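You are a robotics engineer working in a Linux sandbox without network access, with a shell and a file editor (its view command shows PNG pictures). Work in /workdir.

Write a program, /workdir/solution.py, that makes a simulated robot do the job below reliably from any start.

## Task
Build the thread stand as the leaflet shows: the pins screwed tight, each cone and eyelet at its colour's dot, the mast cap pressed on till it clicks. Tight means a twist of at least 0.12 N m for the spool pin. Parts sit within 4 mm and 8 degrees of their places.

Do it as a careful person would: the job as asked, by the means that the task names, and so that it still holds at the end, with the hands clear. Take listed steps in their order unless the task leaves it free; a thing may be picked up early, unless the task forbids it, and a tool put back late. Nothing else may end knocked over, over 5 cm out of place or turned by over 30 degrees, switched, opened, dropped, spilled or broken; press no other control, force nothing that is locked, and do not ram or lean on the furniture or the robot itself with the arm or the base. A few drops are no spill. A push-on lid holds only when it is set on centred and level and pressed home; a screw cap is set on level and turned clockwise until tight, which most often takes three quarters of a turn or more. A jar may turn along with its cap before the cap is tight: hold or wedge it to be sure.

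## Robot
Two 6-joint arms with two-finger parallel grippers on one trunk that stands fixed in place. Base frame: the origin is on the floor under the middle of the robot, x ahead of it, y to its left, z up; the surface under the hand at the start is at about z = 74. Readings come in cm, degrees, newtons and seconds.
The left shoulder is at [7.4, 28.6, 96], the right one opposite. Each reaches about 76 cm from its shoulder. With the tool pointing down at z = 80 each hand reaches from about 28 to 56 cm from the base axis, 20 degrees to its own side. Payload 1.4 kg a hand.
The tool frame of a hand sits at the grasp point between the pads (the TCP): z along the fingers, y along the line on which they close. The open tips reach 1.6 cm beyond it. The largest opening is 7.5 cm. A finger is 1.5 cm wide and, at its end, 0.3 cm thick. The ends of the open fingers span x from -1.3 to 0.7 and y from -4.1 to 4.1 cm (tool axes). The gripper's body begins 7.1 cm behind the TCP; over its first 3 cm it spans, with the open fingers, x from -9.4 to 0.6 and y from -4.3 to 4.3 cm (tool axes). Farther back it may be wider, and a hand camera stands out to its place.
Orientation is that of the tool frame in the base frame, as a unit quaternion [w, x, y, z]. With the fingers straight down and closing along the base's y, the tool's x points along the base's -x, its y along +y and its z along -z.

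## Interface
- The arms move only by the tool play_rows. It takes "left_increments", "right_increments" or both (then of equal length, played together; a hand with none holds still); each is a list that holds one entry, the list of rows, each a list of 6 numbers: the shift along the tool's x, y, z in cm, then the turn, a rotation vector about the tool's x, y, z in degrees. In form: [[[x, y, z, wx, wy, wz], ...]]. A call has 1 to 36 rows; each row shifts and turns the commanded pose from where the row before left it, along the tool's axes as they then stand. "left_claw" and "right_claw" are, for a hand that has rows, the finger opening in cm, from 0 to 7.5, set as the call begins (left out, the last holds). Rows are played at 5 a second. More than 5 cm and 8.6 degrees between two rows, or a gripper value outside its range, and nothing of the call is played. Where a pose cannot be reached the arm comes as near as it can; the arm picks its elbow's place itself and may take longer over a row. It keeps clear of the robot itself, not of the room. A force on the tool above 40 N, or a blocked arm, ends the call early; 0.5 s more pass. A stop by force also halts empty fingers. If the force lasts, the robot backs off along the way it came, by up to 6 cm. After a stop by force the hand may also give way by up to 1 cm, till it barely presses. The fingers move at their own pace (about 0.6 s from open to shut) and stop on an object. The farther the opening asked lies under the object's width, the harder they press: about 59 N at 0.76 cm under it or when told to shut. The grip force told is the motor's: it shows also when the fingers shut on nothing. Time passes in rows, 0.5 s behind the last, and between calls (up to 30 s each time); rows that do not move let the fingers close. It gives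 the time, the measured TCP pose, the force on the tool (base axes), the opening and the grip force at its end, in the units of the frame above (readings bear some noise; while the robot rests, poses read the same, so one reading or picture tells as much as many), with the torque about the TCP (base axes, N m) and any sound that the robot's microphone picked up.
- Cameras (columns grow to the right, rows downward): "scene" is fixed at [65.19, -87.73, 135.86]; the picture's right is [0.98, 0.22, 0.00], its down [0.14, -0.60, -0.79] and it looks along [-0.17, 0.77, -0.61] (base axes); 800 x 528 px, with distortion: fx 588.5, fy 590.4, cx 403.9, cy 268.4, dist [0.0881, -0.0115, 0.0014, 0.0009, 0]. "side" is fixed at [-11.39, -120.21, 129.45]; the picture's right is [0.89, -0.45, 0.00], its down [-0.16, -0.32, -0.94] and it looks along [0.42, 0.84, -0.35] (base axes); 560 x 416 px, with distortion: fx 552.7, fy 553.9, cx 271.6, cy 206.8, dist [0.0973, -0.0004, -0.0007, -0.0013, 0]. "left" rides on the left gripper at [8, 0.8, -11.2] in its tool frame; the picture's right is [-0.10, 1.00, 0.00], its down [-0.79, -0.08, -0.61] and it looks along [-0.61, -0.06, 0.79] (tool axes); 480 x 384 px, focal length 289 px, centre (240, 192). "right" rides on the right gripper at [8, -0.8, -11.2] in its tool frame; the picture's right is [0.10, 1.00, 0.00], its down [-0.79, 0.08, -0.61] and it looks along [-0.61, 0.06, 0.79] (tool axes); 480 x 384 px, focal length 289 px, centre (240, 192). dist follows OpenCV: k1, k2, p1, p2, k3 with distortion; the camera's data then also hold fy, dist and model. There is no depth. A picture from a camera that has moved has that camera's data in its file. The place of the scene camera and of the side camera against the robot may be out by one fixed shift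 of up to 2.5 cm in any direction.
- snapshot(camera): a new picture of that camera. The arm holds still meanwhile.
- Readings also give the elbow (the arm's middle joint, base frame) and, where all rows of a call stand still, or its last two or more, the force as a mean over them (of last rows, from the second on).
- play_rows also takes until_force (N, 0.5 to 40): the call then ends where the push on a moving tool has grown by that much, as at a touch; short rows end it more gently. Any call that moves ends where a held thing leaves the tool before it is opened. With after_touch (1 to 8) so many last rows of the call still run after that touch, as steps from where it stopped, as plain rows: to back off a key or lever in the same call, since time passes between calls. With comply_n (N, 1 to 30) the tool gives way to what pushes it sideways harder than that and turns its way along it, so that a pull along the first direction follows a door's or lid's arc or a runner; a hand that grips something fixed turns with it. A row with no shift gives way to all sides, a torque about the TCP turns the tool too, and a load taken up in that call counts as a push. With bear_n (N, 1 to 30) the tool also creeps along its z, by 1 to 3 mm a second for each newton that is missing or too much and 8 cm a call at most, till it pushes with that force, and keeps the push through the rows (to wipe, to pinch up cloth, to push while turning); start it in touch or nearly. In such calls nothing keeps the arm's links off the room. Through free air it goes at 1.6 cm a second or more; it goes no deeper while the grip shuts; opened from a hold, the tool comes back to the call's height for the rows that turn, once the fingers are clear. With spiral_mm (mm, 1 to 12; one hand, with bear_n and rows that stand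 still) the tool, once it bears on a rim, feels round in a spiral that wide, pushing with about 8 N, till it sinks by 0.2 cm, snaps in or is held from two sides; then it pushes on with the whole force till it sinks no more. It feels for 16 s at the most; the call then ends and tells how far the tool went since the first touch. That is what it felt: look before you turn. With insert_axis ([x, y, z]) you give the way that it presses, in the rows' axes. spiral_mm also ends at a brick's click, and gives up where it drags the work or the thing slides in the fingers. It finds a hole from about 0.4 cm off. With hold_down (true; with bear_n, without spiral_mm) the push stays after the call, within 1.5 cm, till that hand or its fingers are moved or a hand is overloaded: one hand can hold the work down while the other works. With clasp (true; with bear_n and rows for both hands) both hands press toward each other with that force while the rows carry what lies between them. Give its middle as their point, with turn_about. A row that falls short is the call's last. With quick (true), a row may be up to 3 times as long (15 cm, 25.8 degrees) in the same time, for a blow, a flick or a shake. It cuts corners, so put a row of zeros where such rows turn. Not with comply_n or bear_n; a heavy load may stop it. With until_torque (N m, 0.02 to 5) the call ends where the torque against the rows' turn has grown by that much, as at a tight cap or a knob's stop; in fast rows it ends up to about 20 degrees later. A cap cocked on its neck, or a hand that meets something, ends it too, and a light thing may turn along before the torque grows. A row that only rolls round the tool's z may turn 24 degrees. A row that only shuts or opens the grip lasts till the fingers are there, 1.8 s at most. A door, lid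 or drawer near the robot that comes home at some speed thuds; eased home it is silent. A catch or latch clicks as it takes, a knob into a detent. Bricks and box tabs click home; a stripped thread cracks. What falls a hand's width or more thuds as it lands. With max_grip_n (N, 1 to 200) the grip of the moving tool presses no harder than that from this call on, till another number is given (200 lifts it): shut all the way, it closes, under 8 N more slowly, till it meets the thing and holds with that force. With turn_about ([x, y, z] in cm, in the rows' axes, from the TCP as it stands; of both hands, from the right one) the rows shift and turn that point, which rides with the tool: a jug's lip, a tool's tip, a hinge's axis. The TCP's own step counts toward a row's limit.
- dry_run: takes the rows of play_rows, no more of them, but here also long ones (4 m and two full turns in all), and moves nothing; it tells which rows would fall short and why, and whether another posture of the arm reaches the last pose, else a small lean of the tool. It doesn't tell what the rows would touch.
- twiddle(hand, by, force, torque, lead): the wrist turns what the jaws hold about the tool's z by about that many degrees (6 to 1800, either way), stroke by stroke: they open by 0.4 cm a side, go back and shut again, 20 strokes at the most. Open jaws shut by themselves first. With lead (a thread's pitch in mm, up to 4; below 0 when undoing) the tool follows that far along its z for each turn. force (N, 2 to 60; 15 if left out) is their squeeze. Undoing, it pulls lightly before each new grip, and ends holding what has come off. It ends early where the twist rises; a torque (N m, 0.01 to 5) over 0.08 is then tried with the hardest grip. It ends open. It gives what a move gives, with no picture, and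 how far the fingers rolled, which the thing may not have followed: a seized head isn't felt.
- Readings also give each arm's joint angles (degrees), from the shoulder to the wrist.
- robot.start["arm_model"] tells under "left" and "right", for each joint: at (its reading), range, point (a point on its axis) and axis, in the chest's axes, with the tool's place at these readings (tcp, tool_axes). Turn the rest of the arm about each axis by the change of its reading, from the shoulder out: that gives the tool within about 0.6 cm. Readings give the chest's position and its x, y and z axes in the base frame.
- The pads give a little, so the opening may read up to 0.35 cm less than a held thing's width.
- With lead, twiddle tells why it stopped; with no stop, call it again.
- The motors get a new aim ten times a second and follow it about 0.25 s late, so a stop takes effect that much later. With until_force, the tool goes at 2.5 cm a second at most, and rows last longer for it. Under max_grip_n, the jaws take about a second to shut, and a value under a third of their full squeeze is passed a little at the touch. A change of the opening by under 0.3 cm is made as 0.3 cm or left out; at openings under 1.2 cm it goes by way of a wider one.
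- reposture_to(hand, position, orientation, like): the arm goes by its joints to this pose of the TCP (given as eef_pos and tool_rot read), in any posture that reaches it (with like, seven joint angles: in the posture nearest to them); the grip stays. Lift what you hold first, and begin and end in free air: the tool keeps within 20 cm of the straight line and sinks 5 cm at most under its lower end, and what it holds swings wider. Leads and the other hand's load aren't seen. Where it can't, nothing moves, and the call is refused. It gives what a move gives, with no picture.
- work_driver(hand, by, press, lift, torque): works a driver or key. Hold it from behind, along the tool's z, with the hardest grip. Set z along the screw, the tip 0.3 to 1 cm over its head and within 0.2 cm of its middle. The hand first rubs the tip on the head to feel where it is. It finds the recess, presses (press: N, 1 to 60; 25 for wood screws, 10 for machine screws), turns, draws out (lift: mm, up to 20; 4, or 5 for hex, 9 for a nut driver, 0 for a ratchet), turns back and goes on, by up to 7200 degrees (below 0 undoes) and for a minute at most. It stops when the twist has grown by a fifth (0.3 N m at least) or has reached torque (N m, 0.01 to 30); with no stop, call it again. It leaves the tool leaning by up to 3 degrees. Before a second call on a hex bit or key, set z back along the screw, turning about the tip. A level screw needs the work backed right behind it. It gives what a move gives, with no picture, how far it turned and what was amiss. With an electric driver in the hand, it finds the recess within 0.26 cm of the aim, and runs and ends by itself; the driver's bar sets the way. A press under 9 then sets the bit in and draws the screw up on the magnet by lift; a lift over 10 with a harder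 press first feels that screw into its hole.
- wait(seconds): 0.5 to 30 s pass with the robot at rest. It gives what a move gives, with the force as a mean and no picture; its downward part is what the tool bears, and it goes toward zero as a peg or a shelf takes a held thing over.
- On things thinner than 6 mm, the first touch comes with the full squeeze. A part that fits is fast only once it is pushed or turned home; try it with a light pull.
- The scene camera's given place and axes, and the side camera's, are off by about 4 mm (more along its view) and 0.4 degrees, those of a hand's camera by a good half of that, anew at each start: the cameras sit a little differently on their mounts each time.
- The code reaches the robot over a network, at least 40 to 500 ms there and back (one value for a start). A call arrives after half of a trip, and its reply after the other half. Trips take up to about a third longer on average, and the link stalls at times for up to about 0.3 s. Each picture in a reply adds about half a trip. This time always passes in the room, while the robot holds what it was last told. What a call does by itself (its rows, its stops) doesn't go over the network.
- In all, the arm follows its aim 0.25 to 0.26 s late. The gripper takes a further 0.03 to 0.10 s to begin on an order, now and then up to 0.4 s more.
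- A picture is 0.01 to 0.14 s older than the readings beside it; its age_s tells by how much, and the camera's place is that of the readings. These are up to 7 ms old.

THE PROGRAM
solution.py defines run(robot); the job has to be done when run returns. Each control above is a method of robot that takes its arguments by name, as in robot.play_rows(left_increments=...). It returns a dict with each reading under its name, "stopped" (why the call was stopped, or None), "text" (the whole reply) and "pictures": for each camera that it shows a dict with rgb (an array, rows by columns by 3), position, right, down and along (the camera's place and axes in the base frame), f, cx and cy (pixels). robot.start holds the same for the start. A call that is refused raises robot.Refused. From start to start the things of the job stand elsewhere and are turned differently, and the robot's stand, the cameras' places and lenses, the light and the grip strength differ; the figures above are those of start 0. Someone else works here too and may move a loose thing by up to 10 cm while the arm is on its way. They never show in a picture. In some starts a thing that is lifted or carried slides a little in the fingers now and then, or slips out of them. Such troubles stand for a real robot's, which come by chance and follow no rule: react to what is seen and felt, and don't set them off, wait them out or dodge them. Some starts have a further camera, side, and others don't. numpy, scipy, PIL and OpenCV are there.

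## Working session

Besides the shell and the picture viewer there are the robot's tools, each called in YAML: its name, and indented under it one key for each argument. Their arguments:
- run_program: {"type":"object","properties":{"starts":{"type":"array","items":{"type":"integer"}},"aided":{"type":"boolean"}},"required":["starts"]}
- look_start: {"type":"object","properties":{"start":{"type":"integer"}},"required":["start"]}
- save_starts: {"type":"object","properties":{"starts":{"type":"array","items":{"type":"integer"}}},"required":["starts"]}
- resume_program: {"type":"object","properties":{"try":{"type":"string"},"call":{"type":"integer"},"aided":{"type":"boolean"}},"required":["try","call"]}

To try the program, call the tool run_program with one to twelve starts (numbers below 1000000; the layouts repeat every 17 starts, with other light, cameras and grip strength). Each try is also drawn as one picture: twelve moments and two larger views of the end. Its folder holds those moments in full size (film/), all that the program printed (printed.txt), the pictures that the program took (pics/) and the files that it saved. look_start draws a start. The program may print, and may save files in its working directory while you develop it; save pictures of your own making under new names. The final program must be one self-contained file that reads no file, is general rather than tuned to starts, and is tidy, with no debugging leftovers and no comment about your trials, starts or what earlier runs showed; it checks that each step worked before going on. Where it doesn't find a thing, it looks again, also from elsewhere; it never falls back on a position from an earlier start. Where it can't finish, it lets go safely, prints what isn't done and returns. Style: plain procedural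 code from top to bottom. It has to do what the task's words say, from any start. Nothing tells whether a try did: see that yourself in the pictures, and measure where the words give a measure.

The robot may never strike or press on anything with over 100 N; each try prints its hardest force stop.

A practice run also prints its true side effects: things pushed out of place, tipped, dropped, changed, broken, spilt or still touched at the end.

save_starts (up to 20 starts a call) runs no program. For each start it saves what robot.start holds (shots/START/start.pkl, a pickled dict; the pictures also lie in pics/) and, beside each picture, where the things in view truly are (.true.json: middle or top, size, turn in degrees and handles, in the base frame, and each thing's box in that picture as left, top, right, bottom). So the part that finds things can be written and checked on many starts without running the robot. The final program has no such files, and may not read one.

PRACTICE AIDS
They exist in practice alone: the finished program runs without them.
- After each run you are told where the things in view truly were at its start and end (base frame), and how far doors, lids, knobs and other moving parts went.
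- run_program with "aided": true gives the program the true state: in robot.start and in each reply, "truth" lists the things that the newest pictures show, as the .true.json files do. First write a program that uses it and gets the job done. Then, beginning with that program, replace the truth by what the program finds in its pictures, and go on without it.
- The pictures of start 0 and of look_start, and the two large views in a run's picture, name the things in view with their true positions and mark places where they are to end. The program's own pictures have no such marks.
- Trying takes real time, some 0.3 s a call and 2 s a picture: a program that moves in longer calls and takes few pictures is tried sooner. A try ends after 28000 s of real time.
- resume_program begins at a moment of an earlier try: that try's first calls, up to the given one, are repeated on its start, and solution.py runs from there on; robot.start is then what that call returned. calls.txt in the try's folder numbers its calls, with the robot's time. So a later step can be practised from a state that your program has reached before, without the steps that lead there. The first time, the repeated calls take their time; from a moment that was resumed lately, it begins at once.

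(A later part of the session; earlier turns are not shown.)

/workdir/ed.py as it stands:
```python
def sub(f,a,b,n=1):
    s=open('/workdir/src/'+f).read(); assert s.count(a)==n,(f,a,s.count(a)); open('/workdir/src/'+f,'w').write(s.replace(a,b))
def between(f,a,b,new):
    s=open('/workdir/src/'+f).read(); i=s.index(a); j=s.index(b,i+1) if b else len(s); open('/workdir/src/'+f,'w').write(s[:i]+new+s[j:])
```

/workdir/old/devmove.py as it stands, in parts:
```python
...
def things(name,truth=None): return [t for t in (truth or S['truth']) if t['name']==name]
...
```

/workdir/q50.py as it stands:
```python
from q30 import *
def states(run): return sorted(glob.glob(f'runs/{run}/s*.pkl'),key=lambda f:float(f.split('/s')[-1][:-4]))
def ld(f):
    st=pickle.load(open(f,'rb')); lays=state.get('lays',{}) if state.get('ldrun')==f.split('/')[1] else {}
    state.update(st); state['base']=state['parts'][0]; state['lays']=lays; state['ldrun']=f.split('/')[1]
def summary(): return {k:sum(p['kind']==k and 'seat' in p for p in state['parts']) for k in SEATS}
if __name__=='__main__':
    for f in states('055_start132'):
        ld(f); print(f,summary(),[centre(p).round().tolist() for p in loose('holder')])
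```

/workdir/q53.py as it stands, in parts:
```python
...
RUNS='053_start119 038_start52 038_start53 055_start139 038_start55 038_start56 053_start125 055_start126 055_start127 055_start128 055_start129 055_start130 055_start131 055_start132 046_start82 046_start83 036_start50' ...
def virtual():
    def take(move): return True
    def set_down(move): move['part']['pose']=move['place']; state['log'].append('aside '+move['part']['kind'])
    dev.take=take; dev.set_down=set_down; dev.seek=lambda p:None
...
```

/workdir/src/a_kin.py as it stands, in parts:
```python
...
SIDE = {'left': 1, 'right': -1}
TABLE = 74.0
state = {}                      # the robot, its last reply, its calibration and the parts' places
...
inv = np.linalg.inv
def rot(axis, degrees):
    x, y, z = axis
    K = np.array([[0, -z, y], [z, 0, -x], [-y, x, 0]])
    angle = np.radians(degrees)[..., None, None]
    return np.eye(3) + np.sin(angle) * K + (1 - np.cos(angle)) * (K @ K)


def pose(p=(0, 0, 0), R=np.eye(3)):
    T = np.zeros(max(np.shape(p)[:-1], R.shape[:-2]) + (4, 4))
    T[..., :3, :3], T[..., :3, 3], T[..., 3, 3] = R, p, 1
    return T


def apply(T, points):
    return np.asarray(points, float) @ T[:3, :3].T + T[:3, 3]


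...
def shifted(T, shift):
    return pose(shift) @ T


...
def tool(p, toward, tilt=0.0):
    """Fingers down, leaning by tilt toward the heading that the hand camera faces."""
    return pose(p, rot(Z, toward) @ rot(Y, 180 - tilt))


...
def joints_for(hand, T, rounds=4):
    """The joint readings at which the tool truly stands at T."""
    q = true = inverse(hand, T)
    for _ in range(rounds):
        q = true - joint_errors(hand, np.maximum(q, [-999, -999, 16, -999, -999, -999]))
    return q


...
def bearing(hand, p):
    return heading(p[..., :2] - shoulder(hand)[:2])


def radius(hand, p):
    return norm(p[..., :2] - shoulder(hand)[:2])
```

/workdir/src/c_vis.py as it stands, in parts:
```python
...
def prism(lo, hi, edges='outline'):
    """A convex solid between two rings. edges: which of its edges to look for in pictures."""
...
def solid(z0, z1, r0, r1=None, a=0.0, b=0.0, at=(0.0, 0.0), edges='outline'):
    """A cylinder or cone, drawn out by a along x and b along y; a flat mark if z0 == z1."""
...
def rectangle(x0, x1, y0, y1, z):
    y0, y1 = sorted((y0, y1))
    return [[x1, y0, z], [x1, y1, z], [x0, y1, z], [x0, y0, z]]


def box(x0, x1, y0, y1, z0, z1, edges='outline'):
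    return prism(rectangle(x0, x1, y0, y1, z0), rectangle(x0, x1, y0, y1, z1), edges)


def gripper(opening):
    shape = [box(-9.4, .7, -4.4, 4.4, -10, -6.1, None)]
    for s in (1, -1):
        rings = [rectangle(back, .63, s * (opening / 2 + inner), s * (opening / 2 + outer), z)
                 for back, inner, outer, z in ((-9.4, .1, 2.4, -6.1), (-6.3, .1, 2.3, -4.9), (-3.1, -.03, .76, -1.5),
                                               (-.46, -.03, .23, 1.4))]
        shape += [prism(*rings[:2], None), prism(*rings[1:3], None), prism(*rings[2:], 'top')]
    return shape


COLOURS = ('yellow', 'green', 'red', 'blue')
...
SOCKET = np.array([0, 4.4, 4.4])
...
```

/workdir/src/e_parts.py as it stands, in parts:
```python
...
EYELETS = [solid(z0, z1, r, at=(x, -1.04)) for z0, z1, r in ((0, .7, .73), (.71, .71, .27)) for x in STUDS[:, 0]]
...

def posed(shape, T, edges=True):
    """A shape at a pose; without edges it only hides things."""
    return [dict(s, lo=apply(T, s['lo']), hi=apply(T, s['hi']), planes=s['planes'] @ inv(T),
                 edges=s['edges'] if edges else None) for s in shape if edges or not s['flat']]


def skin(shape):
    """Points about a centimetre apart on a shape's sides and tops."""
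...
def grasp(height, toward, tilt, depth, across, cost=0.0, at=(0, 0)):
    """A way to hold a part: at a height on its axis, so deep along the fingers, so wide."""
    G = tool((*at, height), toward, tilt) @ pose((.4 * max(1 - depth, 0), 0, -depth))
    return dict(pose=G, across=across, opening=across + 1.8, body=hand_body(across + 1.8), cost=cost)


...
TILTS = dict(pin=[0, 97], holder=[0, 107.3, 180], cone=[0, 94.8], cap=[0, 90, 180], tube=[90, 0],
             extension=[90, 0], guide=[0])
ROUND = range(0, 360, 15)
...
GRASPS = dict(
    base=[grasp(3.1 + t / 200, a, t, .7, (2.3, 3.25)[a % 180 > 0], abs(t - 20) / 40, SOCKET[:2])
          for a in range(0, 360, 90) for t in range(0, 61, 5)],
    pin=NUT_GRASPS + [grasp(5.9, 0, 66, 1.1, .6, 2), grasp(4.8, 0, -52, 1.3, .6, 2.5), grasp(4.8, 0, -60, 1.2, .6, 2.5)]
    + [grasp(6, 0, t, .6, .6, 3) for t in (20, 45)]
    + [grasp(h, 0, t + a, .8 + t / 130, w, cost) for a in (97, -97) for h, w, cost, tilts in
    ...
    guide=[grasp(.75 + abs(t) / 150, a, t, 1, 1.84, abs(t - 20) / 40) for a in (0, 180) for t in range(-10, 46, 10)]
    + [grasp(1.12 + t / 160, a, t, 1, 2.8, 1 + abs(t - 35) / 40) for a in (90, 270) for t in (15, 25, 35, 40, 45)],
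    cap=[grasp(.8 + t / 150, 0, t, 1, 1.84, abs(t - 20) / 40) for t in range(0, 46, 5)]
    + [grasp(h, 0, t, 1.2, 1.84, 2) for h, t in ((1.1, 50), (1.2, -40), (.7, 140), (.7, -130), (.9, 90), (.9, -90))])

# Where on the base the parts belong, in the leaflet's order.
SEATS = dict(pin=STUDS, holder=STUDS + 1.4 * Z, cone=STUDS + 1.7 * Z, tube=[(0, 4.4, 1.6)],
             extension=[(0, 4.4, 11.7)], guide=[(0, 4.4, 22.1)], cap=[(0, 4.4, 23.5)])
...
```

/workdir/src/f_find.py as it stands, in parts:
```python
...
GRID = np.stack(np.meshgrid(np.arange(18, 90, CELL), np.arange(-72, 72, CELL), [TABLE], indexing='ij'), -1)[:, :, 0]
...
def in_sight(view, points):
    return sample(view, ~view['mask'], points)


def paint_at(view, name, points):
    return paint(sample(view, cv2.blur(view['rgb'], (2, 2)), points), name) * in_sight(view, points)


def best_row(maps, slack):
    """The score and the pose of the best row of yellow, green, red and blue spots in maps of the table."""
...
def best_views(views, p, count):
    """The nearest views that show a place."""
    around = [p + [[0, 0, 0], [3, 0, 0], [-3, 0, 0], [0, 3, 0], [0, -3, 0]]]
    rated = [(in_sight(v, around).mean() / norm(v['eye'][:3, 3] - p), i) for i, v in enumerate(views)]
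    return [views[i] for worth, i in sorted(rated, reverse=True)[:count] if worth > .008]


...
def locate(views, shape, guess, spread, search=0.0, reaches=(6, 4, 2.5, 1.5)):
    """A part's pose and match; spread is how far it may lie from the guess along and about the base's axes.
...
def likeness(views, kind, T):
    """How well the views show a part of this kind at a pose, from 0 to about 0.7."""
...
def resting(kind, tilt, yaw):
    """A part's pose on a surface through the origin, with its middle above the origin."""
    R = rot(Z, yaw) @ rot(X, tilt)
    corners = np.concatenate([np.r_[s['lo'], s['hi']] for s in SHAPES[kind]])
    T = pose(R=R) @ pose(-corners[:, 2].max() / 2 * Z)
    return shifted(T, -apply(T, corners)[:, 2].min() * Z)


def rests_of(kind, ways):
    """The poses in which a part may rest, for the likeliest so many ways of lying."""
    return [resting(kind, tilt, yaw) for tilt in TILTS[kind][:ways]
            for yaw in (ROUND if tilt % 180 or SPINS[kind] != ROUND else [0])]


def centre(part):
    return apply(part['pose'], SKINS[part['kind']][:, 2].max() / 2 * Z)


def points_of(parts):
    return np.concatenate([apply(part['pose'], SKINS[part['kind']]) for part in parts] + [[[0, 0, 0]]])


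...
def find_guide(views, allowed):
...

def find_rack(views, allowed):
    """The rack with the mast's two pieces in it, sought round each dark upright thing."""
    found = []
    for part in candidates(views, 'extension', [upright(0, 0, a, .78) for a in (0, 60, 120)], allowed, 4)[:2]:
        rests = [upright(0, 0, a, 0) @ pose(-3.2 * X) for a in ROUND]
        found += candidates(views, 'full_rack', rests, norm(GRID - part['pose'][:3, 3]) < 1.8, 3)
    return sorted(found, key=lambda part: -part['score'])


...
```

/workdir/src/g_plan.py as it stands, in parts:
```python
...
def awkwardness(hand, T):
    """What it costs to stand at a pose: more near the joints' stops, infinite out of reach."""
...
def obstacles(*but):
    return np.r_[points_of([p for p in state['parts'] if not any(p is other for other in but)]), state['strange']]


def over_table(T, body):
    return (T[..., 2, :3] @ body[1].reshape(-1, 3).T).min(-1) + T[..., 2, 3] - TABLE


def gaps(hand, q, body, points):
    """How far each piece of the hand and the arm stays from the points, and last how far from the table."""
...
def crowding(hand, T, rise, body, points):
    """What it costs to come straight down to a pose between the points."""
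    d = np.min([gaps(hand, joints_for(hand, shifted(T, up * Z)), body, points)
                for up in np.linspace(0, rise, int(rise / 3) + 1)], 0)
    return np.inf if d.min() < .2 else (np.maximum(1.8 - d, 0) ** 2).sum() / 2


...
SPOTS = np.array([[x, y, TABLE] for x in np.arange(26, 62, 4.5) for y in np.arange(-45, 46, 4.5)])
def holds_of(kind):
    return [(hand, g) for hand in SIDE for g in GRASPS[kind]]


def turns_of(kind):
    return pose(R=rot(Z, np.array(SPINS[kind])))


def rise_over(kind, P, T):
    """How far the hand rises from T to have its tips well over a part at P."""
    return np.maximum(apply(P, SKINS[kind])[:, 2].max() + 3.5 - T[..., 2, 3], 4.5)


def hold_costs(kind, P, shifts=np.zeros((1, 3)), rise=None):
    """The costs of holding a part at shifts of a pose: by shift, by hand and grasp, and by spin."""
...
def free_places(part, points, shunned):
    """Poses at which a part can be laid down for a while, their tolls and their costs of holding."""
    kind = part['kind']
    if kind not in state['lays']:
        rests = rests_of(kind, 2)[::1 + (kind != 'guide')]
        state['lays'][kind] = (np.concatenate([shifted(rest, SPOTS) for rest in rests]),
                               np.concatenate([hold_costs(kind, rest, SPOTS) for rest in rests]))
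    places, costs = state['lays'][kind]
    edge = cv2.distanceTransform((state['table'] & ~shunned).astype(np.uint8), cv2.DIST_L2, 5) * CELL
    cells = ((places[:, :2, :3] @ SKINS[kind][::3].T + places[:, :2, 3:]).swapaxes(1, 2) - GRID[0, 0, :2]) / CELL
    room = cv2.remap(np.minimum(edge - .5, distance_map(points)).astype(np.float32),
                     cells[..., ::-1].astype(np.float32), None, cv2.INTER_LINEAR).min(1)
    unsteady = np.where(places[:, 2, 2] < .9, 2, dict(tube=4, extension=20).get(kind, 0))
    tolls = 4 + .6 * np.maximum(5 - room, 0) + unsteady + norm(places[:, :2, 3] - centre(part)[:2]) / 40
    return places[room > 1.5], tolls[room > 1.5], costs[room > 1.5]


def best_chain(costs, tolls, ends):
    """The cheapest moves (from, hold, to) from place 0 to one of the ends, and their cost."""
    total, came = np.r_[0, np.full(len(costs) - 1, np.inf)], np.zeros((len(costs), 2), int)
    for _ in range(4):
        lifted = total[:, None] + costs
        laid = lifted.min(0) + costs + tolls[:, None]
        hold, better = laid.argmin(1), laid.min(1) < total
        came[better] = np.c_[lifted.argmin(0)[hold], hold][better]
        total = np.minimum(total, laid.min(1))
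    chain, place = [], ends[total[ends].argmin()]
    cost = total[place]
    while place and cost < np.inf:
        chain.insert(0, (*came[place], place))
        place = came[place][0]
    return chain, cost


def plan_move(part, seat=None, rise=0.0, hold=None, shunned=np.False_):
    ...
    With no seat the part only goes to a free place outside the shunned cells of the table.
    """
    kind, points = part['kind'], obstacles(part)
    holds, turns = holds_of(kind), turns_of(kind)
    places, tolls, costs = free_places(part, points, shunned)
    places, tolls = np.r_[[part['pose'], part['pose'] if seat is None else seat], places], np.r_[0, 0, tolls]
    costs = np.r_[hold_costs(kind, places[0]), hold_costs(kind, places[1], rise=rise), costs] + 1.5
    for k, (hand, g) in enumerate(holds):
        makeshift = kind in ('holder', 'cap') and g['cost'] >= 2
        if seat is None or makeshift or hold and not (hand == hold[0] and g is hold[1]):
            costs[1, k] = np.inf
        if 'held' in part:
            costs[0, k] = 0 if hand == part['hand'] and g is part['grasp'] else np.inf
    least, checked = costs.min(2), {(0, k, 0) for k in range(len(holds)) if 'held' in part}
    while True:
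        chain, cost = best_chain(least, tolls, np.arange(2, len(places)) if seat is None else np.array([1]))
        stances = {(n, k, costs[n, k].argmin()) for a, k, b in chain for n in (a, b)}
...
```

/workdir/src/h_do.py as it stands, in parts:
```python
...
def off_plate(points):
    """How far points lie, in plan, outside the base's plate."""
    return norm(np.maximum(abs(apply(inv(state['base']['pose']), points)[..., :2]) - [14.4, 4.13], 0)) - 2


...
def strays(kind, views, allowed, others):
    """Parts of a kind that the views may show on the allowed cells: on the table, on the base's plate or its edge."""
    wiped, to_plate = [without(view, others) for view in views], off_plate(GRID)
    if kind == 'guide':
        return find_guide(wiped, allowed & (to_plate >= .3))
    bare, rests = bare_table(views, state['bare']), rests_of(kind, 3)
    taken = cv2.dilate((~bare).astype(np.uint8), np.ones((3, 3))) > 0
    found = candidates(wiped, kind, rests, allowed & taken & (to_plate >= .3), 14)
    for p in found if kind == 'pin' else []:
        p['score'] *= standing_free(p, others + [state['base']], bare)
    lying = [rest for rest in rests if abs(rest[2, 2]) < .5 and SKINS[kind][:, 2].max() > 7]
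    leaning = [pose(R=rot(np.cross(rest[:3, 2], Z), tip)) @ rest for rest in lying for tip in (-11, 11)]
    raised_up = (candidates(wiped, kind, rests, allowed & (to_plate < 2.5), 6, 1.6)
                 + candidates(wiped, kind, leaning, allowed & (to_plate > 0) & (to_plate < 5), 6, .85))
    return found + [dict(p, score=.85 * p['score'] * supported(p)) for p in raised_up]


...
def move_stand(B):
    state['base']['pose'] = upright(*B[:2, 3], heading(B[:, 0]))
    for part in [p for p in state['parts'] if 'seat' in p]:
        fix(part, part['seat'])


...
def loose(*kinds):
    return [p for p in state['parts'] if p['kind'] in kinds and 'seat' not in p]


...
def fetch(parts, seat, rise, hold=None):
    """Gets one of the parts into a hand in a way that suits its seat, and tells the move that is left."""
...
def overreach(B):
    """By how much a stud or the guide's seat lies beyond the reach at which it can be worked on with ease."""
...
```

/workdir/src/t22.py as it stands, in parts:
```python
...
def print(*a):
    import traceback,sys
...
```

```bash
cd /workdir && sed -n 1,30p src/c_vis.py; sed -n '/^def hidden/,/^def make_view/p' src/c_vis.py | head -75; sed -n '/^def tool(/,/^def /p' src/a_kin.py; sed -n '/^def on_edges/,/^def resting/p' src/f_find.py | head -60; sed -n '/^def centre/,/^def find_guide/p' src/f_find.py | head -30
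```

```text
# ---------------------------------------------------------------- shapes

def prism(lo, hi, edges='outline'):
    """A convex solid between two rings. edges: which of its edges to look for in pictures."""
    lo, hi = np.array(lo, float), np.array(hi, float)
    n = np.cross(np.roll(lo, -1, 0) - lo, hi - lo)
    n /= norm(n)[:, None]
    planes = np.r_[np.c_[n, -(n * lo).sum(1)], [[0, 0, -1, lo[0, 2]], [0, 0, 1, -hi[0, 2]]]]
    return dict(lo=lo, hi=hi, planes=planes, edges=edges, flat=hi[0, 2] - lo[0, 2] < .01)


def solid(z0, z1, r0, r1=None, a=0.0, b=0.0, at=(0.0, 0.0), edges='outline'):
    """A cylinder or cone, drawn out by a along x and b along y; a flat mark if z0 == z1."""
    t = (np.arange(40) + .5) * np.pi / 20
    u = np.c_[np.cos(t), np.sin(t)]
    core = at + np.sign(u) * [a, b]
    return prism(np.c_[core + r0 * u, np.full(40, z0)],
                 np.c_[core + (r1 or r0) * u, np.full(40, max(z1, z0 + 1e-3))], edges)


def rectangle(x0, x1, y0, y1, z):
    y0, y1 = sorted((y0, y1))
    return [[x1, y0, z], [x1, y1, z], [x0, y1, z], [x0, y0, z]]


def box(x0, x1, y0, y1, z0, z1, edges='outline'):
    return prism(rectangle(x0, x1, y0, y1, z0), rectangle(x0, x1, y0, y1, z1), edges)


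def hidden(points, eye, planes, slack=0.03):
    """Which of the points a convex solid hides from the eye."""
    d0 = points @ planes[:, :3].T + planes[:, 3] + slack
    d1 = planes[:, :3] @ eye + planes[:, 3] + slack
    with np.errstate(all='ignore'):
        t = d0 / (d0 - d1)
    enter = np.where(d0 > 0, np.where(d1 > 0, 9, t), 0).max(1)
    leave = np.where((d0 <= 0) & (d1 > 0), t, 1).min(1)
    return enter < leave


def contour(shape, eye, gap):
    """Points along the outlines that the eye sees, their tangents and their solids' numbers."""
    starts, ends, owners = [], [], []
    for k, s in enumerate(shape):
        facing = s['planes'][:, :3] @ eye + s['planes'][:, 3] > 0
        side, lo, hi = facing[:-2], s['lo'], s['hi']
        if s['flat']:
            edges = [(hi, np.roll(hi, -1, 0), np.full(len(hi), facing[-1]))]
        else:
            edges = [(lo, hi, side != np.roll(side, 1)),
                     (hi, np.roll(hi, -1, 0), side != facing[-1]),
                     (lo, np.roll(lo, -1, 0), side != facing[-2])]
            edges = {'outline': edges, 'top': edges[:2], 'foot': edges[::2], 'sides': edges[:1],
                     None: []}[s['edges']]
        for a, b, used in edges:
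            starts.append(a[used])
            ends.append(b[used])
            owners.append(np.full(used.sum(), k))
    starts, ends, owners = map(np.concatenate, (starts, ends, owners))
    length = norm(ends - starts)
    reached = np.cumsum(length)
    at = np.arange(gap / 2, length.sum(), gap)
    i = np.searchsorted(reached, at)
    tangents = (ends - starts)[i] / length[i, None]
    points = ends[i] - tangents * (reached[i] - at)[:, None]
    seen = np.ones(len(points), bool)
    for s in shape:
        if not s['flat']:
            seen[seen] = ~hidden(points[seen], eye, s['planes'])
    return points[seen], tangents[seen], owners[i][seen]


# ---------------------------------------------------------------- pictures

def camera_pose(picture):
    R = np.c_[picture['right'], picture['down'], picture['along']]
    return pose(picture['position'], Rotation.from_matrix(R).as_matrix())


def pixel(view, points):
    """Pixels of points given in the camera's frame."""
    return points[..., :2] / np.maximum(points[..., 2:], .5) * view['f'] + view['centre']


def silhouette(view, shape, C, grow=0):
    """The pixels that a shape covers. C is its pose in the camera's frame."""
    mask = np.zeros(view['rgb'].shape[:2], np.uint8)
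    for s in shape:
        points = apply(C, np.r_[s['lo'], s['hi']])
        if points[:, 2].max() > 1:
            hull = cv2.convexHull(np.round(pixel(view, points) * 8).astype(np.int32))
            cv2.fillConvexPoly(mask, hull, 1, shift=3)
    return cv2.dilate(mask, np.ones((2 * grow + 1,) * 2)) > 0


def tool_in_camera(hand):
    return inv(state['arm'][hand]['camera'])


def make_view(hand, picture, opening):
def tool(p, toward, tilt=0.0):
    """Fingers down, leaning by tilt toward the heading that the hand camera faces."""
    return pose(p, rot(Z, toward) @ rot(Y, 180 - tilt))


# ---------------------------------------------------------------- the arms

WRIST_TO_TCP = np.array([4.4, 0, 16.64])
# The readings' errors: six joint offsets, shift and lean of the arm's foot, sag and play of
# the wrist, the camera's shift and turn on its mount, and the sag of the shoulder.
ERROR_MEAN = np.r_[0, .75, .1, 0, 0, 0, 0, 0, -.1, 0, -1.3, .28, .12, .19, np.zeros(6), .45]
ERROR_SPREAD = np.r_[.6, .5, .5, 3, 2, 2, .25, .25, .2, .3, .4, .2, .12, .05, [.17] * 3, [.2] * 3, .3]


def shoulder(hand):
def on_edges(view, shape, T, shifts):
    """For shifts of a pose, how much of the outline lies on edges and how much is in sight.

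    Each is told for the whole outline and for its rims, which a mere straight edge doesn't match.
    """
    points, tangents, _ = contour(shape, apply(inv(T), view['eye'][:3, 3]), .35)
    C = inv(view['eye']) @ T
    a, b = (pixel(view, apply(C, points + .01 * tangents)) - pixel(view, apply(C, points))).T
    across = np.c_[b * b - a * a, -2 * a * b] / (a * a + b * b + 1e-12)[:, None]
    weights = np.c_[np.ones(len(points)), (abs(tangents[:, 2]) < .5) + 1e-6]
    weights /= weights.sum(0)
    places = apply(T, points) + shifts[:, None]
    hits = (sample(view, edge_directions(view), places) * across).sum(2)
    measures = np.array([hits, in_sight(view, places)]) @ weights
    if shape is PIN and T[2, 2] < .5 and T[2, 3] < TABLE + 2:
        measures = measures * [.4, 0] + np.array(on_steel(view, T, shifts))[..., None] * [.6, 1]
    return measures


def rating(measures):
    hits, seen = np.sum(measures, 0)
    whole, rims = np.maximum(hits / (seen + .12 * len(measures)), 0).T
    return np.sqrt(whole * (.75 * rims + .25 * whole))


def scan(views, shape, rests, allowed, level=0.0):
    """The poses on the allowed cells at which a shape's outline lies best on edges, the best first."""
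    found = []
    cells = np.argwhere(allowed)
    patches = (cells - cells.min(0, initial=999)) // 24
    for patch in np.unique(patches, axis=0):
        places = GRID[tuple(cells[(patches == patch).all(1)].T)] + level * Z
        middle = places.mean(0)
        seeing = best_views(views, middle, 4)
        for rest in rests if seeing else []:
            score = rating([on_edges(v, shape, shifted(rest, middle), places - middle) for v in seeing])
            for _ in range(3):
                found.append((score.max(), shifted(rest, places[score.argmax()])))
                score = score * (norm(places - places[score.argmax()]) > 3)
    return [T for _, T in sorted(found, key=lambda f: -f[0])]


def locate(views, shape, guess, spread, search=0.0, reaches=(6, 4, 2.5, 1.5)):
    """A part's pose and match; spread is how far it may lie from the guess along and about the base's axes.

    With search, level shifts of up to that length and turns about the vertical are tried first.
    """
    def moved(T, x):
        return pose(T[:3, 3]) @ twist(x) @ pose(-T[:3, 3]) @ T

    if search:
        steps = np.linspace(-search, search, 29)
        shifts = np.array([(x, y, 0) for x in steps for y in steps if np.hypot(x, y) <= search])
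        turned = [moved(guess, np.r_[np.zeros(5), a]) for a in np.linspace(-2, 2, 9 if spread[5] else 1) * spread[5]]
        scores = np.array([rating([on_edges(v, shape, T, shifts) for v in views]) for T in turned])
        turn, shift = np.unravel_index(np.argmax(scores * (1 - .15 * (norm(shifts) / search) ** 2)), scores.shape)
        guess = shifted(turned[turn], shifts[shift])
    x, match, _ = fit([(v, shape, lambda x, C=inv(v['eye']): C @ moved(guess, x)) for v in views],
                      np.maximum(spread, 1e-3), 0, reaches)
    return moved(guess, x), match
def centre(part):
    return apply(part['pose'], SKINS[part['kind']][:, 2].max() / 2 * Z)


def points_of(parts):
    return np.concatenate([apply(part['pose'], SKINS[part['kind']]) for part in parts] + [[[0, 0, 0]]])


def apart(part, others):
    """The distances in plan from a part's points to the nearest of the others."""
    return cKDTree(points_of(others)[:, :2]).query(points_of([part])[:-1, :2])[0]


def distance_map(points):
    return cKDTree(points[:, :2]).query(GRID[..., :2], distance_upper_bound=15)[0]


def calmest(views, images):
    """For each cell of the table, the lower quartile of what the views' images tell of it."""
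    spots = GRID + .7 * Z
    values = np.sort([np.where((in_sight(view, spots) > .99) & (norm(spots - view['eye'][:3, 3]) < 62),
                               sample(view, image, spots), 9) for view, image in zip(views, images)], 0)
    return np.take_along_axis(values, (values < 9).sum(0, keepdims=True) // 4, 0)[0]


def hues(view):
    """How warm and how pink each pixel is, in whatever light."""
    return np.log(smoothed(view, 1.4) + 8) @ np.float32([[1, 1], [0, -2], [-1, 1]])
```

```bash
cd /workdir && cat > e1.py <<'E'
from ed import *
between('e_parts.py','GUIDE = ([solid(0, 1.4, .92','HELD_GUIDE = ','''BAR = [prism(rectangle(*x, -.38, .38, -.005), rectangle(*x, -.38, .38, 0)) for x in ((-12.95, -1.4), (1.4, 12.95))]
GUIDE = ([solid(0, 1.4, .92, a=.48, edges='top'), solid(1.41, 1.41, .42, a=.48)] + EYELETS + posed(BAR, pose(.6 * Z))
         + posed(BAR + [solid(.01, .01, .42, a=.48)], pose(R=rot(X, 180))))
''')
E
cat ed.py; grep -n "posed" src/[a-d]_*.py
```

```text
def sub(f,a,b,n=1):
    s=open('/workdir/src/'+f).read(); assert s.count(a)==n,(f,a,s.count(a)); open('/workdir/src/'+f,'w').write(s.replace(a,b))
def between(f,a,b,new):
    s=open('/workdir/src/'+f).read(); i=s.index(a); j=s.index(b,i+1) if b else len(s); open('/workdir/src/'+f,'w').write(s[:i]+new+s[j:])
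```

```bash
cd /workdir && cat > e1.py <<'E'
from ed import *
POSED='''def posed(shape, T, edges=True):
    """A shape at a pose; without edges it only hides things."""
    return [dict(s, lo=apply(T, s['lo']), hi=apply(T, s['hi']), planes=s['planes'] @ inv(T),
                 edges=s['edges'] if edges else None) for s in shape if edges or not s['flat']]


'''
sub('e_parts.py',POSED,'')
sub('c_vis.py','def gripper(opening):',POSED+'def gripper(opening):')
between('e_parts.py','GUIDE = ([solid(0, 1.4, .92','HELD_GUIDE = ','''BAR_FACES = [box(*x, -.38, .38, -.005, 0) for x in ((-12.95, -1.4), (1.4, 12.95))]
GUIDE = ([solid(0, 1.4, .92, a=.48, edges='top'), solid(1.41, 1.41, .42, a=.48)] + EYELETS
         + posed(BAR_FACES, pose(.6 * Z)) + posed(BAR_FACES + [solid(.01, .01, .42, a=.48)], pose(R=rot(X, 180))))
''')
sub('e_parts.py',"extension=[90, 0], guide=[0])","extension=[90, 0], guide=[0, 270, 180])")
sub('e_parts.py',"for t in (15, 25, 35, 40, 45)],\n","""for t in (15, 25, 35, 40, 45)]
    + [grasp(1.35, 270, -45, 1, 2.8, 4)] + [grasp(.6, a, 180 + t, 1, 1.84, 2) for a in (0, 180) for t in (0, 15, 30)]
    + [grasp(.3, a, t, 1.05, 1.46, 2, (x, -1.15)) for a, t in ((90, 132), (270, -140)) for x in (-4, 4)],
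""")
sub('g_plan.py',"makeshift = kind in ('holder', 'cap') and","makeshift = kind in ('holder', 'guide', 'cap') and")
sub('g_plan.py',"np.where(places[:, 2, 2] < .9, 2, dict(tube=4, extension=20).get(kind, 0))","np.where(places[:, 2, 2] < .9, dict(guide=20).get(kind, 2), dict(tube=4, extension=20).get(kind, 0))")
between('f_find.py','def find_guide','def find_rack','''def find_guide(views, allowed, tilt=0):
    rest = resting('guide', tilt, 0)
    _, aside, height = apply(rest, [0, -1.04, .35])
    spots = GRID + (height + .25) * Z
    seen = sum(in_sight(v, spots) for v in views)
    _, row = best_row([sum(paint_at(v, c, spots) for v in views) * allowed / (seen + .3) for c in COLOURS], .5)
    seeing = best_views(views, row[:3, 3], 6)
    T = locate(seeing, GUIDE, row @ shifted(rest, -aside * Y), [1, 1, 0, 0, 0, 3], search=1.5)[0]
    return [dict(kind='guide', pose=T, score=likeness(seeing, 'guide', T))] if seeing else []


''')
sub('h_do.py',"return find_guide(wiped, allowed & (to_plate >= .3))","return [p for tilt in TILTS[kind] for p in find_guide(wiped, allowed & (to_plate >= .3), tilt)]")
E
python3 e1.py; cat > q54.py <<'E'
from q53 import *
virtual()
def sd(move): move['part']['pose']=move['place']; T=move['place']@move['grasp']['pose']; state['log'].append((move['hand'][0],move['place'][:2,3].round().tolist(),round(move['place'][2,2]),move['grasp']['across'],round(float(move['cost']))))
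dev.set_down=sd
ld('runs/055_start126/'+[os.path.basename(f) for f in states('055_start126')][-3]); print(summary())
g=loose('guide')[0]; seat=state['base']['pose']@pose(SEATS['guide'][0])
for tilt in (0,270,180):
  for x,y,yaw in ((36.6,-7.5,-103),(30,-12,-124),(40,20,0),(50,25,60),(30,0,90),(45,-40,20)):
    g['pose']=shifted(resting('guide',tilt,yaw),[x,y,TABLE]); state['log']=[]; t=time.time()
    try: m=fetch([g],seat,3.3); r='ok'
    except RuntimeError: r='FAIL'
    print(tilt,x,y,yaw,r,state['log'][:5],'%.1f'%(time.time()-t))
E
python3 q54.py | cut -c1-250
```

```text
{'pin': 4, 'holder': 4, 'cone': 4, 'tube': 1, 'extension': 1, 'guide': 0, 'cap': 0}
0 36.6 -7.5 -103 ok [] 5.0
0 30 -12 -124 ok [('r', [35.0, 0.0], 1, 1.84, 10)] 0.5
0 40 20 0 ok [] 0.2
0 50 25 60 ok [('l', [44.0, 18.0], 1, 1.84, 11)] 0.5
0 30 0 90 ok [('r', [44.0, -45.0], 1, 1.84, 11)] 0.5
0 45 -40 20 ok [('r', [44.0, -45.0], 1, 1.84, 9)] 0.5
270 36.6 -7.5 -103 FAIL [('r', [44.0, -40.0], 1, 1.84, 5)] 2.3
270 30 -12 -124 FAIL [] 0.3
270 40 20 0 FAIL [] 0.3
270 50 25 60 FAIL [] 0.3
270 30 0 90 FAIL [] 0.4
270 45 -40 20 FAIL [('r', [30.0, -22.0], 1, 1.84, 7)] 0.7
180 36.6 -7.5 -103 FAIL [('r', [44.0, -40.0], 1, 1.84, 6)] 0.7
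180 30 -12 -124 FAIL [] 0.4
180 40 20 0 FAIL [] 0.4
180 50 25 60 FAIL [] 0.3
180 30 0 90 FAIL [] 0.4
180 45 -40 20 FAIL [('r', [30.0, -22.0], 1, 1.84, 7)] 0.7
```

```bash
cd /workdir && cat > q55.py <<'E'
from q53 import *
ld(states('055_start126')[-3])
for tilt in (0,270,180):
    C=np.concatenate([hold_costs('guide',resting('guide',tilt,y),SPOTS) for y in ROUND])[...,0]
    for k,(h,g) in enumerate(holds_of('guide')):
        T=shifted(resting('guide',tilt,0),TABLE*Z)@g['pose']
        if h=='right' and k%len(GRASPS['guide'])>=12 and abs(T[2,1])<.1 and T[2,2]<0: print(tilt,k%len(GRASPS['guide']),g['across'],'tooltilt',round(np.degrees(np.arctan2(T[2,0],-T[2,2]))),'over',over_table(T,g['body']).round(2),'n',np.isfinite(C[:,k]).sum(),C[:,k].min().round(1))
for t in range(-70,1,10):
    T=np.array([tool((x,-28,75.5),a,t) for x in range(24,60,2) for a in (0,180)]); print(t,awkwardness('right',T).round(0).reshape(-1,2).T)
E
python3 q55.py | cut -c1-200
```

```text
0 12 2.8 tooltilt -15 over 1.54 n 1331 1.7
0 13 2.8 tooltilt -25 over 1.47 n 1302 1.4
0 14 2.8 tooltilt -35 over 1.4 n 1261 1.2
0 15 2.8 tooltilt -40 over 1.36 n 1248 1.3
0 16 2.8 tooltilt -45 over 1.32 n 1226 1.4
0 17 2.8 tooltilt -15 over 1.54 n 1331 1.7
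0 18 2.8 tooltilt -25 over 1.47 n 1302 1.4
0 19 2.8 tooltilt -35 over 1.4 n 1261 1.2
0 20 2.8 tooltilt -40 over 1.36 n 1248 1.3
0 21 2.8 tooltilt -45 over 1.32 n 1226 1.4
0 22 2.8 tooltilt 45 over -0.27 n 0 inf
270 12 2.8 tooltilt 75 over -6.32 n 0 inf
270 13 2.8 tooltilt 65 over -4.6 n 0 inf
270 14 2.8 tooltilt 55 over -2.71 n 0 inf
270 15 2.8 tooltilt 50 over -1.72 n 0 inf
270 16 2.8 tooltilt 45 over -0.71 n 0 inf
270 22 2.8 tooltilt -45 over 0.83 n 1226 4.2
270 29 1.46 tooltilt -42 over 2.05 n 1155 2.2
270 30 1.46 tooltilt -42 over 2.05 n 1206 2.2
270 31 1.46 tooltilt 50 over -0.54 n 0 inf
270 32 1.46 tooltilt 50 over -0.54 n 0 inf
180 23 1.84 tooltilt 0 over 1.31 n 1317 2.2
180 24 1.84 tooltilt -15 over 1.13 n 1333 2.2
180 25 1.84 tooltilt -30 over 0.93 n 1273 2.2
180 26 1.84 tooltilt 0 over 1.31 n 1317 2.2
180 27 1.84 tooltilt -15 over 1.13 n 1333 2.2
180 28 1.84 tooltilt -30 over 0.93 n 1273 2.2
180 29 1.46 tooltilt 48 over -1.09 n 0 inf
180 30 1.46 tooltilt 48 over -1.09 n 0 inf
180 31 1.46 tooltilt -40 over 1.13 n 1179 2.2
180 32 1.46 tooltilt -40 over 1.13 n 1141 2.2
-70 [[inf inf inf inf inf inf inf inf inf inf inf inf inf inf inf inf inf inf]
 [inf inf inf inf inf inf inf inf inf inf inf inf inf inf inf inf inf inf]]
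-60 [[inf inf inf inf inf inf inf inf inf inf inf inf inf inf inf inf inf inf]
 [inf inf inf inf inf inf inf inf inf inf inf inf inf inf inf inf inf inf]]
-50 [[ 1.  3. inf inf inf inf inf inf inf inf inf inf inf inf inf inf inf inf]
 [inf inf inf inf inf inf inf inf inf inf inf inf inf inf inf inf inf inf]]
-40 [[ 0.  1.  1.  1. inf inf inf inf inf inf inf inf inf inf inf inf inf inf]
 [inf inf inf inf inf inf inf inf inf inf inf inf inf inf inf inf inf inf]]
-30 [[ 0.  0.  0.  0.  1.  1.  1. inf inf inf inf inf inf inf inf inf inf inf]
 [inf inf inf inf inf inf inf inf inf inf inf inf inf inf inf inf inf inf]]
-20 [[ 0.  0.  0.  0.  0.  0.  0.  1.  1.  1. inf inf inf inf inf inf inf inf]
 [inf inf inf inf inf inf inf inf inf inf inf inf inf inf inf inf inf inf]]
-10 [[ 0.  0.  0.  0.  0.  0.  0.  0.  0.  0.  1.  1.  1. inf inf inf inf inf]
 [inf inf inf inf inf inf inf inf inf inf inf inf inf inf inf inf inf inf]]
0 [[inf  1.  0.  0.  0.  0.  0.  0.  0.  0.  0.  0.  0.  1.  1.  3. inf inf]
 [inf inf inf inf inf inf inf inf inf inf inf inf inf inf inf inf inf inf]]
```

```bash
cd /workdir && cat > e1.py <<'E'
from ed import *
between('e_parts.py',"    + [grasp(1.35, 270, -45, 1, 2.8, 4)]","    cap=[grasp","""    + [grasp(.6, a, t, 1, 1.84, 2) for a in (0, 180) for t in (180, 195, 210)]
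    + [grasp(h, a, t, 1.05, 1.46, 2, (x, -1.15))
       for h, a, t in ((.75, 90, 46), (.75, 270, -38), (0, 90, 140), (0, 270, -134)) for x in (-4, 4)],
""")
E
python3 e1.py; python3 q55.py | grep 1.46; python3 q54.py | cut -c1-250
```

```text
0 28 1.46 tooltilt -46 over 0.69 n 1117 2.2
0 29 1.46 tooltilt -46 over 0.69 n 1163 2.2
0 30 1.46 tooltilt 38 over 0.61 n 734 2.5
0 31 1.46 tooltilt 38 over 0.61 n 707 2.5
270 28 1.46 tooltilt 44 over 0.68 n 611 2.6
270 29 1.46 tooltilt 44 over 0.68 n 640 2.7
270 30 1.46 tooltilt -52 over 1.15 n 1188 2.2
270 31 1.46 tooltilt -52 over 1.15 n 1130 2.2
270 32 1.46 tooltilt -50 over 1.71 n 1106 2.2
270 33 1.46 tooltilt -50 over 1.71 n 1150 2.2
270 34 1.46 tooltilt 44 over 0.68 n 631 2.7
270 35 1.46 tooltilt 44 over 0.68 n 603 2.6
180 32 1.46 tooltilt 40 over 0.85 n 667 2.5
180 33 1.46 tooltilt 40 over 0.85 n 695 2.6
180 34 1.46 tooltilt -46 over 1.34 n 1161 2.2
180 35 1.46 tooltilt -46 over 1.34 n 1113 2.2
{'pin': 4, 'holder': 4, 'cone': 4, 'tube': 1, 'extension': 1, 'guide': 0, 'cap': 0}
0 36.6 -7.5 -103 ok [] 6.3
0 30 -12 -124 ok [('r', [35.0, 0.0], 1, 1.84, 10)] 0.5
0 40 20 0 ok [] 0.3
0 50 25 60 ok [('l', [44.0, 18.0], 1, 1.84, 11)] 0.5
0 30 0 90 ok [('r', [44.0, -45.0], 1, 1.84, 11)] 0.5
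0 45 -40 20 ok [('r', [44.0, -45.0], 1, 1.84, 9)] 0.6
270 36.6 -7.5 -103 ok [('r', [44.0, 17.0], 0, 1.46, 47), ('l', [40.0, 14.0], 1, 1.46, 16)] 0.8
270 30 -12 -124 FAIL [] 0.4
270 40 20 0 ok [('l', [40.0, 22.0], 1, 1.46, 17)] 0.5
270 50 25 60 ok [('l', [44.0, 18.0], 1, 1.46, 16)] 0.5
270 30 0 90 FAIL [] 0.4
270 45 -40 20 ok [('r', [48.0, -45.0], 1, 1.46, 16)] 0.5
180 36.6 -7.5 -103 FAIL [('r', [44.0, -40.0], 1, 1.84, 5)] 2.3
180 30 -12 -124 FAIL [] 0.5
180 40 20 0 ok [('l', [44.0, 22.0], 0, 1.46, 48), ('l', [44.0, 22.0], 1, 1.46, 16)] 0.7
180 50 25 60 ok [('l', [44.0, 31.0], 0, 1.46, 47), ('l', [40.0, 22.0], 1, 1.46, 17)] 0.7
180 30 0 90 FAIL [] 0.4
180 45 -40 20 ok [('r', [44.0, 17.0], 0, 1.46, 53), ('l', [44.0, 18.0], 1, 1.46, 17)] 1.1
```

```bash
cd /workdir && cat > q56.py <<'E'
from q53 import *
ld(states('055_start126')[-3]); g0=loose('guide')[0]
for tilt,x,y,yaw in ((180,30,0,90),(180,36.6,-7.5,-103),(0,30,0,90),(270,30,0,90)):
    g0['pose']=shifted(resting('guide',tilt,yaw),[x,y,TABLE]); C=hold_costs('guide',g0['pose'])[0,:,0]; pts=obstacles(g0)
    for k,(h,g) in enumerate(holds_of('guide')):
        T=g0['pose']@g['pose']
        if np.isfinite(C[k]):
            d=gaps(h,joints_for(h,T),g['body'],pts); print(tilt,x,h,k%36,g['across'],round(np.degrees(np.arctan2(-T[2,0],-T[2,2]))),C[k].round(1),d.min().round(1),d.argmin())
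E
python3 q56.py | head -60
```

```text
180 30 left 22 1.84 0 2.4 1.3 15
180 30 left 23 1.84 15 2.4 1.1 15
180 30 left 24 1.84 30 2.5 0.9 15
180 30 right 25 1.84 0 2.5 1.3 15
180 30 right 26 1.84 15 2.4 1.1 15
180 30 right 27 1.84 30 2.5 0.9 15
180 36.6 left 25 1.84 0 3.6 1.3 15
180 36.6 left 26 1.84 15 2.7 1.1 15
180 36.6 left 27 1.84 30 2.7 0.9 15
180 36.6 right 22 1.84 0 2.5 1.3 15
180 36.6 right 23 1.84 15 2.4 1.1 15
180 36.6 right 24 1.84 30 2.5 0.9 15
0 30 left 6 1.84 -10 1.3 1.2 15
0 30 left 7 1.84 0 0.9 1.3 15
0 30 left 8 1.84 10 0.6 1.2 15
0 30 left 9 1.84 20 0.4 1.1 15
0 30 left 10 1.84 30 0.7 1.1 15
0 30 left 11 1.84 40 1.1 1.0 15
0 30 right 0 1.84 -10 1.4 1.2 15
0 30 right 1 1.84 0 1.0 1.3 15
0 30 right 2 1.84 10 0.7 1.2 15
0 30 right 3 1.84 20 0.4 1.1 15
0 30 right 4 1.84 30 0.8 1.1 15
0 30 right 5 1.84 40 1.2 1.0 15
```

```bash
cd /workdir && cat > e1.py <<'E'
from ed import *
sub('e_parts.py',"    + [grasp(.6, a, t, 1, 1.84, 2) for a in (0, 180) for t in (180, 195, 210)]\n","""    + [dict(g, pose=pose(.7 * Z, rot(X, over)) @ g['pose']) for over, w in ((90, 1.4), (180, 1.84))
       for g in [grasp(.1, a, t, 1, w, 2) for a in (0, 180) for t in (0, 15, 30)]]
""")
sub('g_plan.py',"rests = rests_of(kind, 2)[::1 + (kind != 'guide')]","rests = rests_of(kind, 3) if kind == 'guide' else rests_of(kind, 2)[::2]")
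sub('g_plan.py',"    for _ in range(4):\n        lifted","    for _ in range(5):\n        lifted")
E
python3 e1.py; python3 q54.py | cut -c1-250; sed -n '/^def find_parts/,$p' src/f_find.py
```

```text
{'pin': 4, 'holder': 4, 'cone': 4, 'tube': 1, 'extension': 1, 'guide': 0, 'cap': 0}
0 36.6 -7.5 -103 ok [] 9.4
0 30 -12 -124 ok [('r', [35.0, 0.0], 1, 1.84, 10)] 0.6
0 40 20 0 ok [] 0.3
0 50 25 60 ok [('l', [44.0, 18.0], 1, 1.84, 11)] 0.5
0 30 0 90 ok [('r', [44.0, -45.0], 1, 1.84, 11)] 0.5
0 45 -40 20 ok [('r', [44.0, -45.0], 1, 1.84, 9)] 0.5
270 36.6 -7.5 -103 ok [('r', [53.0, -35.0], 0, 1.4, 45), ('r', [58.0, -36.0], 1, 1.46, 15)] 0.7
270 30 -12 -124 ok [('r', [53.0, -35.0], 0, 1.4, 45), ('r', [58.0, -36.0], 1, 1.46, 15)] 0.8
270 40 20 0 ok [('l', [40.0, 22.0], 1, 1.46, 17)] 0.5
270 50 25 60 ok [('l', [44.0, 18.0], 1, 1.46, 16)] 0.5
270 30 0 90 ok [('r', [40.0, 13.0], 0, 1.4, 46), ('l', [44.0, 18.0], 1, 1.46, 16)] 0.8
270 45 -40 20 ok [('r', [48.0, -45.0], 1, 1.46, 16)] 0.6
180 36.6 -7.5 -103 ok [('r', [44.0, -45.0], -1, 1.84, 81), ('r', [53.0, -41.0], 0, 1.46, 49), ('r', [53.0, -45.0], 1, 1.46, 17)] 1.8
180 30 -12 -124 ok [('r', [48.0, -40.0], -1, 1.84, 78), ('r', [53.0, -41.0], 0, 1.46, 50), ('r', [53.0, -45.0], 1, 1.46, 17)] 1.2
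180 40 20 0 ok [('l', [44.0, 22.0], 0, 1.46, 48), ('l', [44.0, 22.0], 1, 1.46, 16)] 0.8
180 50 25 60 ok [('l', [44.0, 31.0], 0, 1.46, 47), ('l', [40.0, 22.0], 1, 1.46, 17)] 0.8
180 30 0 90 ok [('r', [40.0, 14.0], -1, 1.84, 78), ('l', [44.0, 17.0], 0, 1.46, 47), ('l', [40.0, 14.0], 1, 1.46, 16)] 1.0
180 45 -40 20 ok [('r', [53.0, -41.0], 0, 1.46, 49), ('r', [53.0, -45.0], 1, 1.46, 17)] 1.0
def find_parts(views, base, bare):
    """The loose parts that the views show, each kind in the number that the leaflet names at most."""
    on_table = cv2.blur(bare.astype(np.float32), (29, 29))
    parts = [base]
    for kind, count in dict(guide=1, cone=4, holder=4, cap=1, full_rack=1, pin=4).items():
        allowed = (distance_map(points_of(parts)) > .9) & (on_table > (0 if kind == 'cone' else .08)) & WITHIN_REACH
        if kind == 'guide':
            found = find_guide(views, allowed)
        elif kind == 'full_rack':
            found = find_rack(views, allowed)
        elif kind == 'pin':
            _, blobs, sizes, _ = cv2.connectedComponentsWithStats(
                (allowed & spanned(bare) & ~bare & (on_table > .4)).astype(np.uint8))
            found = [part for k in np.flatnonzero(sizes[:, 4] > 15)[1:]
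                     for part in candidates(views, kind, rests_of(kind, 2), blobs == k, min(5 + sizes[k, 4] // 20, 14))]
            for part in found:
                part['score'] *= standing_free(part, parts, bare)
            found.sort(key=lambda part: -part['score'])
        else:
            found = candidates(views, kind, rests_of(kind, 1), allowed, 10)
        for part in found:
            if count and part['score'] > .17 and np.mean(apart(part, parts) < .7) < .15:
                parts.append(part)
                count -= 1
    return parts
```

```bash
cd /workdir && cat > q57.py <<'E'
# parts near the stand with no plan: which shifts of the base would help?
from q53 import *
rng=np.random.default_rng(int(sys.argv[1]))
def can_take(part,pts):
    kind=part['kind']; C=hold_costs(kind,part['pose'])[0]; H=holds_of(kind)
    for k,s in sorted(np.argwhere(np.isfinite(C)).tolist(),key=lambda i:C[i[0],i[1]]):
        T=part['pose']@turns_of(kind)[s]@H[k][1]['pose']
        if crowding(H[k][0],T,rise_over(kind,part['pose'],T),H[k][1]['body'],pts-.6*(pts[:,2:]<TABLE+1.7)*Z)<np.inf: return True
    return False
def fitted(): return np.r_[points_of([p for p in state['parts'] if 'seat' in p]),state['strange']]
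if __name__=='__main__':
  for run in RUNS[int(sys.argv[1])::2]:
    for f in states(run):
        ld(f); s=summary(); kind={(3,0,0):'pin',(4,3,0):'holder',(4,4,3):'cone'}.get((s['pin'],s['holder'],s['cone']))
        if not kind: continue
        part=loose(kind)[0]; B=state['base']['pose'].copy(); n=0
        while n<14:
            tilt=TILTS[kind][1 if kind=='pin' else rng.integers(2)]
            part['pose']=shifted(resting(kind,tilt,rng.uniform(0,360)),B[:3,3]+[*rng.uniform(-25,25,2),0])
            d=off_plate(points_of([part])[:-1]).min()
            if not 0<d<10 or not can_take(part,np.r_[state['strange'],[[0,0,0]]]): continue
            n+=1
            if can_take(part,fitted()): print('ok',kind); continue
            hand=min(SIDE,key=lambda h:radius(h,apply(B,SOCKET))); good=''
            for a in range(-180,180,30):
                way=-rot(Z,bearing(hand,apply(B,SOCKET))+a)[:,0]*7; move_stand(shifted(B,way))
                good+='x' if off_plate(points_of([part])[:-1]).min()<min(d,2) else 'r' if overreach(state['base']['pose'])>1.5 else 'O' if can_take(part,fitted()) else '.'
            move_stand(B)
            print('blocked',kind,tilt,run,apply(inv(B),centre(part))[:2].round(),'d=%.1f'%d,good[:6],good[6],good[7:],flush=True)
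E
export OMP_NUM_THREADS=1 OPENBLAS_NUM_THREADS=1; (timeout 400 python3 q57.py 0 > v/m0.txt 2>&1 & timeout 400 python3 q57.py 1 > v/m1.txt 2>&1; wait); cat v/m0.txt v/m1.txt | awk '{print $1,$2}' | sort | uniq -c; grep -h blocked v/m0.txt v/m1.txt | cut -c9-110 | sort | awk 'NR%2' | head -70
```

```text
     13 blocked cone
     12 blocked holder
     16 blocked pin
    211 ok cone
    240 ok holder
    222 ok pin
cone 0 038_start52 [-11. -11.] d=1.7 xxxOOO O OOxxx
cone 94.8 038_start52 [  2. -12.] d=0.8 xxx..O . ..xxx
cone 94.8 038_start55 [13. 13.] d=1.0 xxxxOO O OO..x
cone 94.8 038_start56 [12. 12.] d=3.1 xxOOOO O OOxxx
cone 94.8 055_start128 [ 6. 16.] d=4.4 xxOOOO O O.xxx
cone 94.8 055_start130 [18. 12.] d=0.5 xOOOO. . ..xxx
cone 94.8 055_start139 [-8. 15.] d=3.1 xxx.OO O OOxxx
holder 0 046_start82 [  0. -13.] d=4.0 xxOOOO O OOxxx
holder 107.3 038_start52 [  2. -14.] d=5.1 xx.... . ..Oxx
holder 107.3 053_start125 [-10.   9.] d=0.3 xxx... . .Oxxx
holder 107.3 053_start125 [12. 17.] d=8.0 xr.OOO O ....x
holder 107.3 055_start129 [-14.   9.] d=0.7 xxx... . OOOxx
holder 107.3 055_start139 [14. 13.] d=4.4 xxO.OO O ...xx
pin 97 038_start55 [-3. 12.] d=2.2 xxxxx. O OO..x
pin 97 046_start82 [  9. -12.] d=1.8 xxxO.O O OOxxx
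pin 97 046_start82 [21. -5.] d=0.9 xxxx.O . .OOOr
pin 97 055_start126 [-2. 12.] d=2.3 xxOOOO O OOxxx
pin 97 055_start127 [ 7. -8.] d=0.8 xx.OOO O Oxxxx
pin 97 055_start128 [-9. 11.] d=1.4 xxxOOO . ..xxx
pin 97 055_start132 [-3. -8.] d=0.0 OOOxxx x xxOOO
pin 97 055_start139 [-9. 18.] d=8.0 x....O O OOOOx
```

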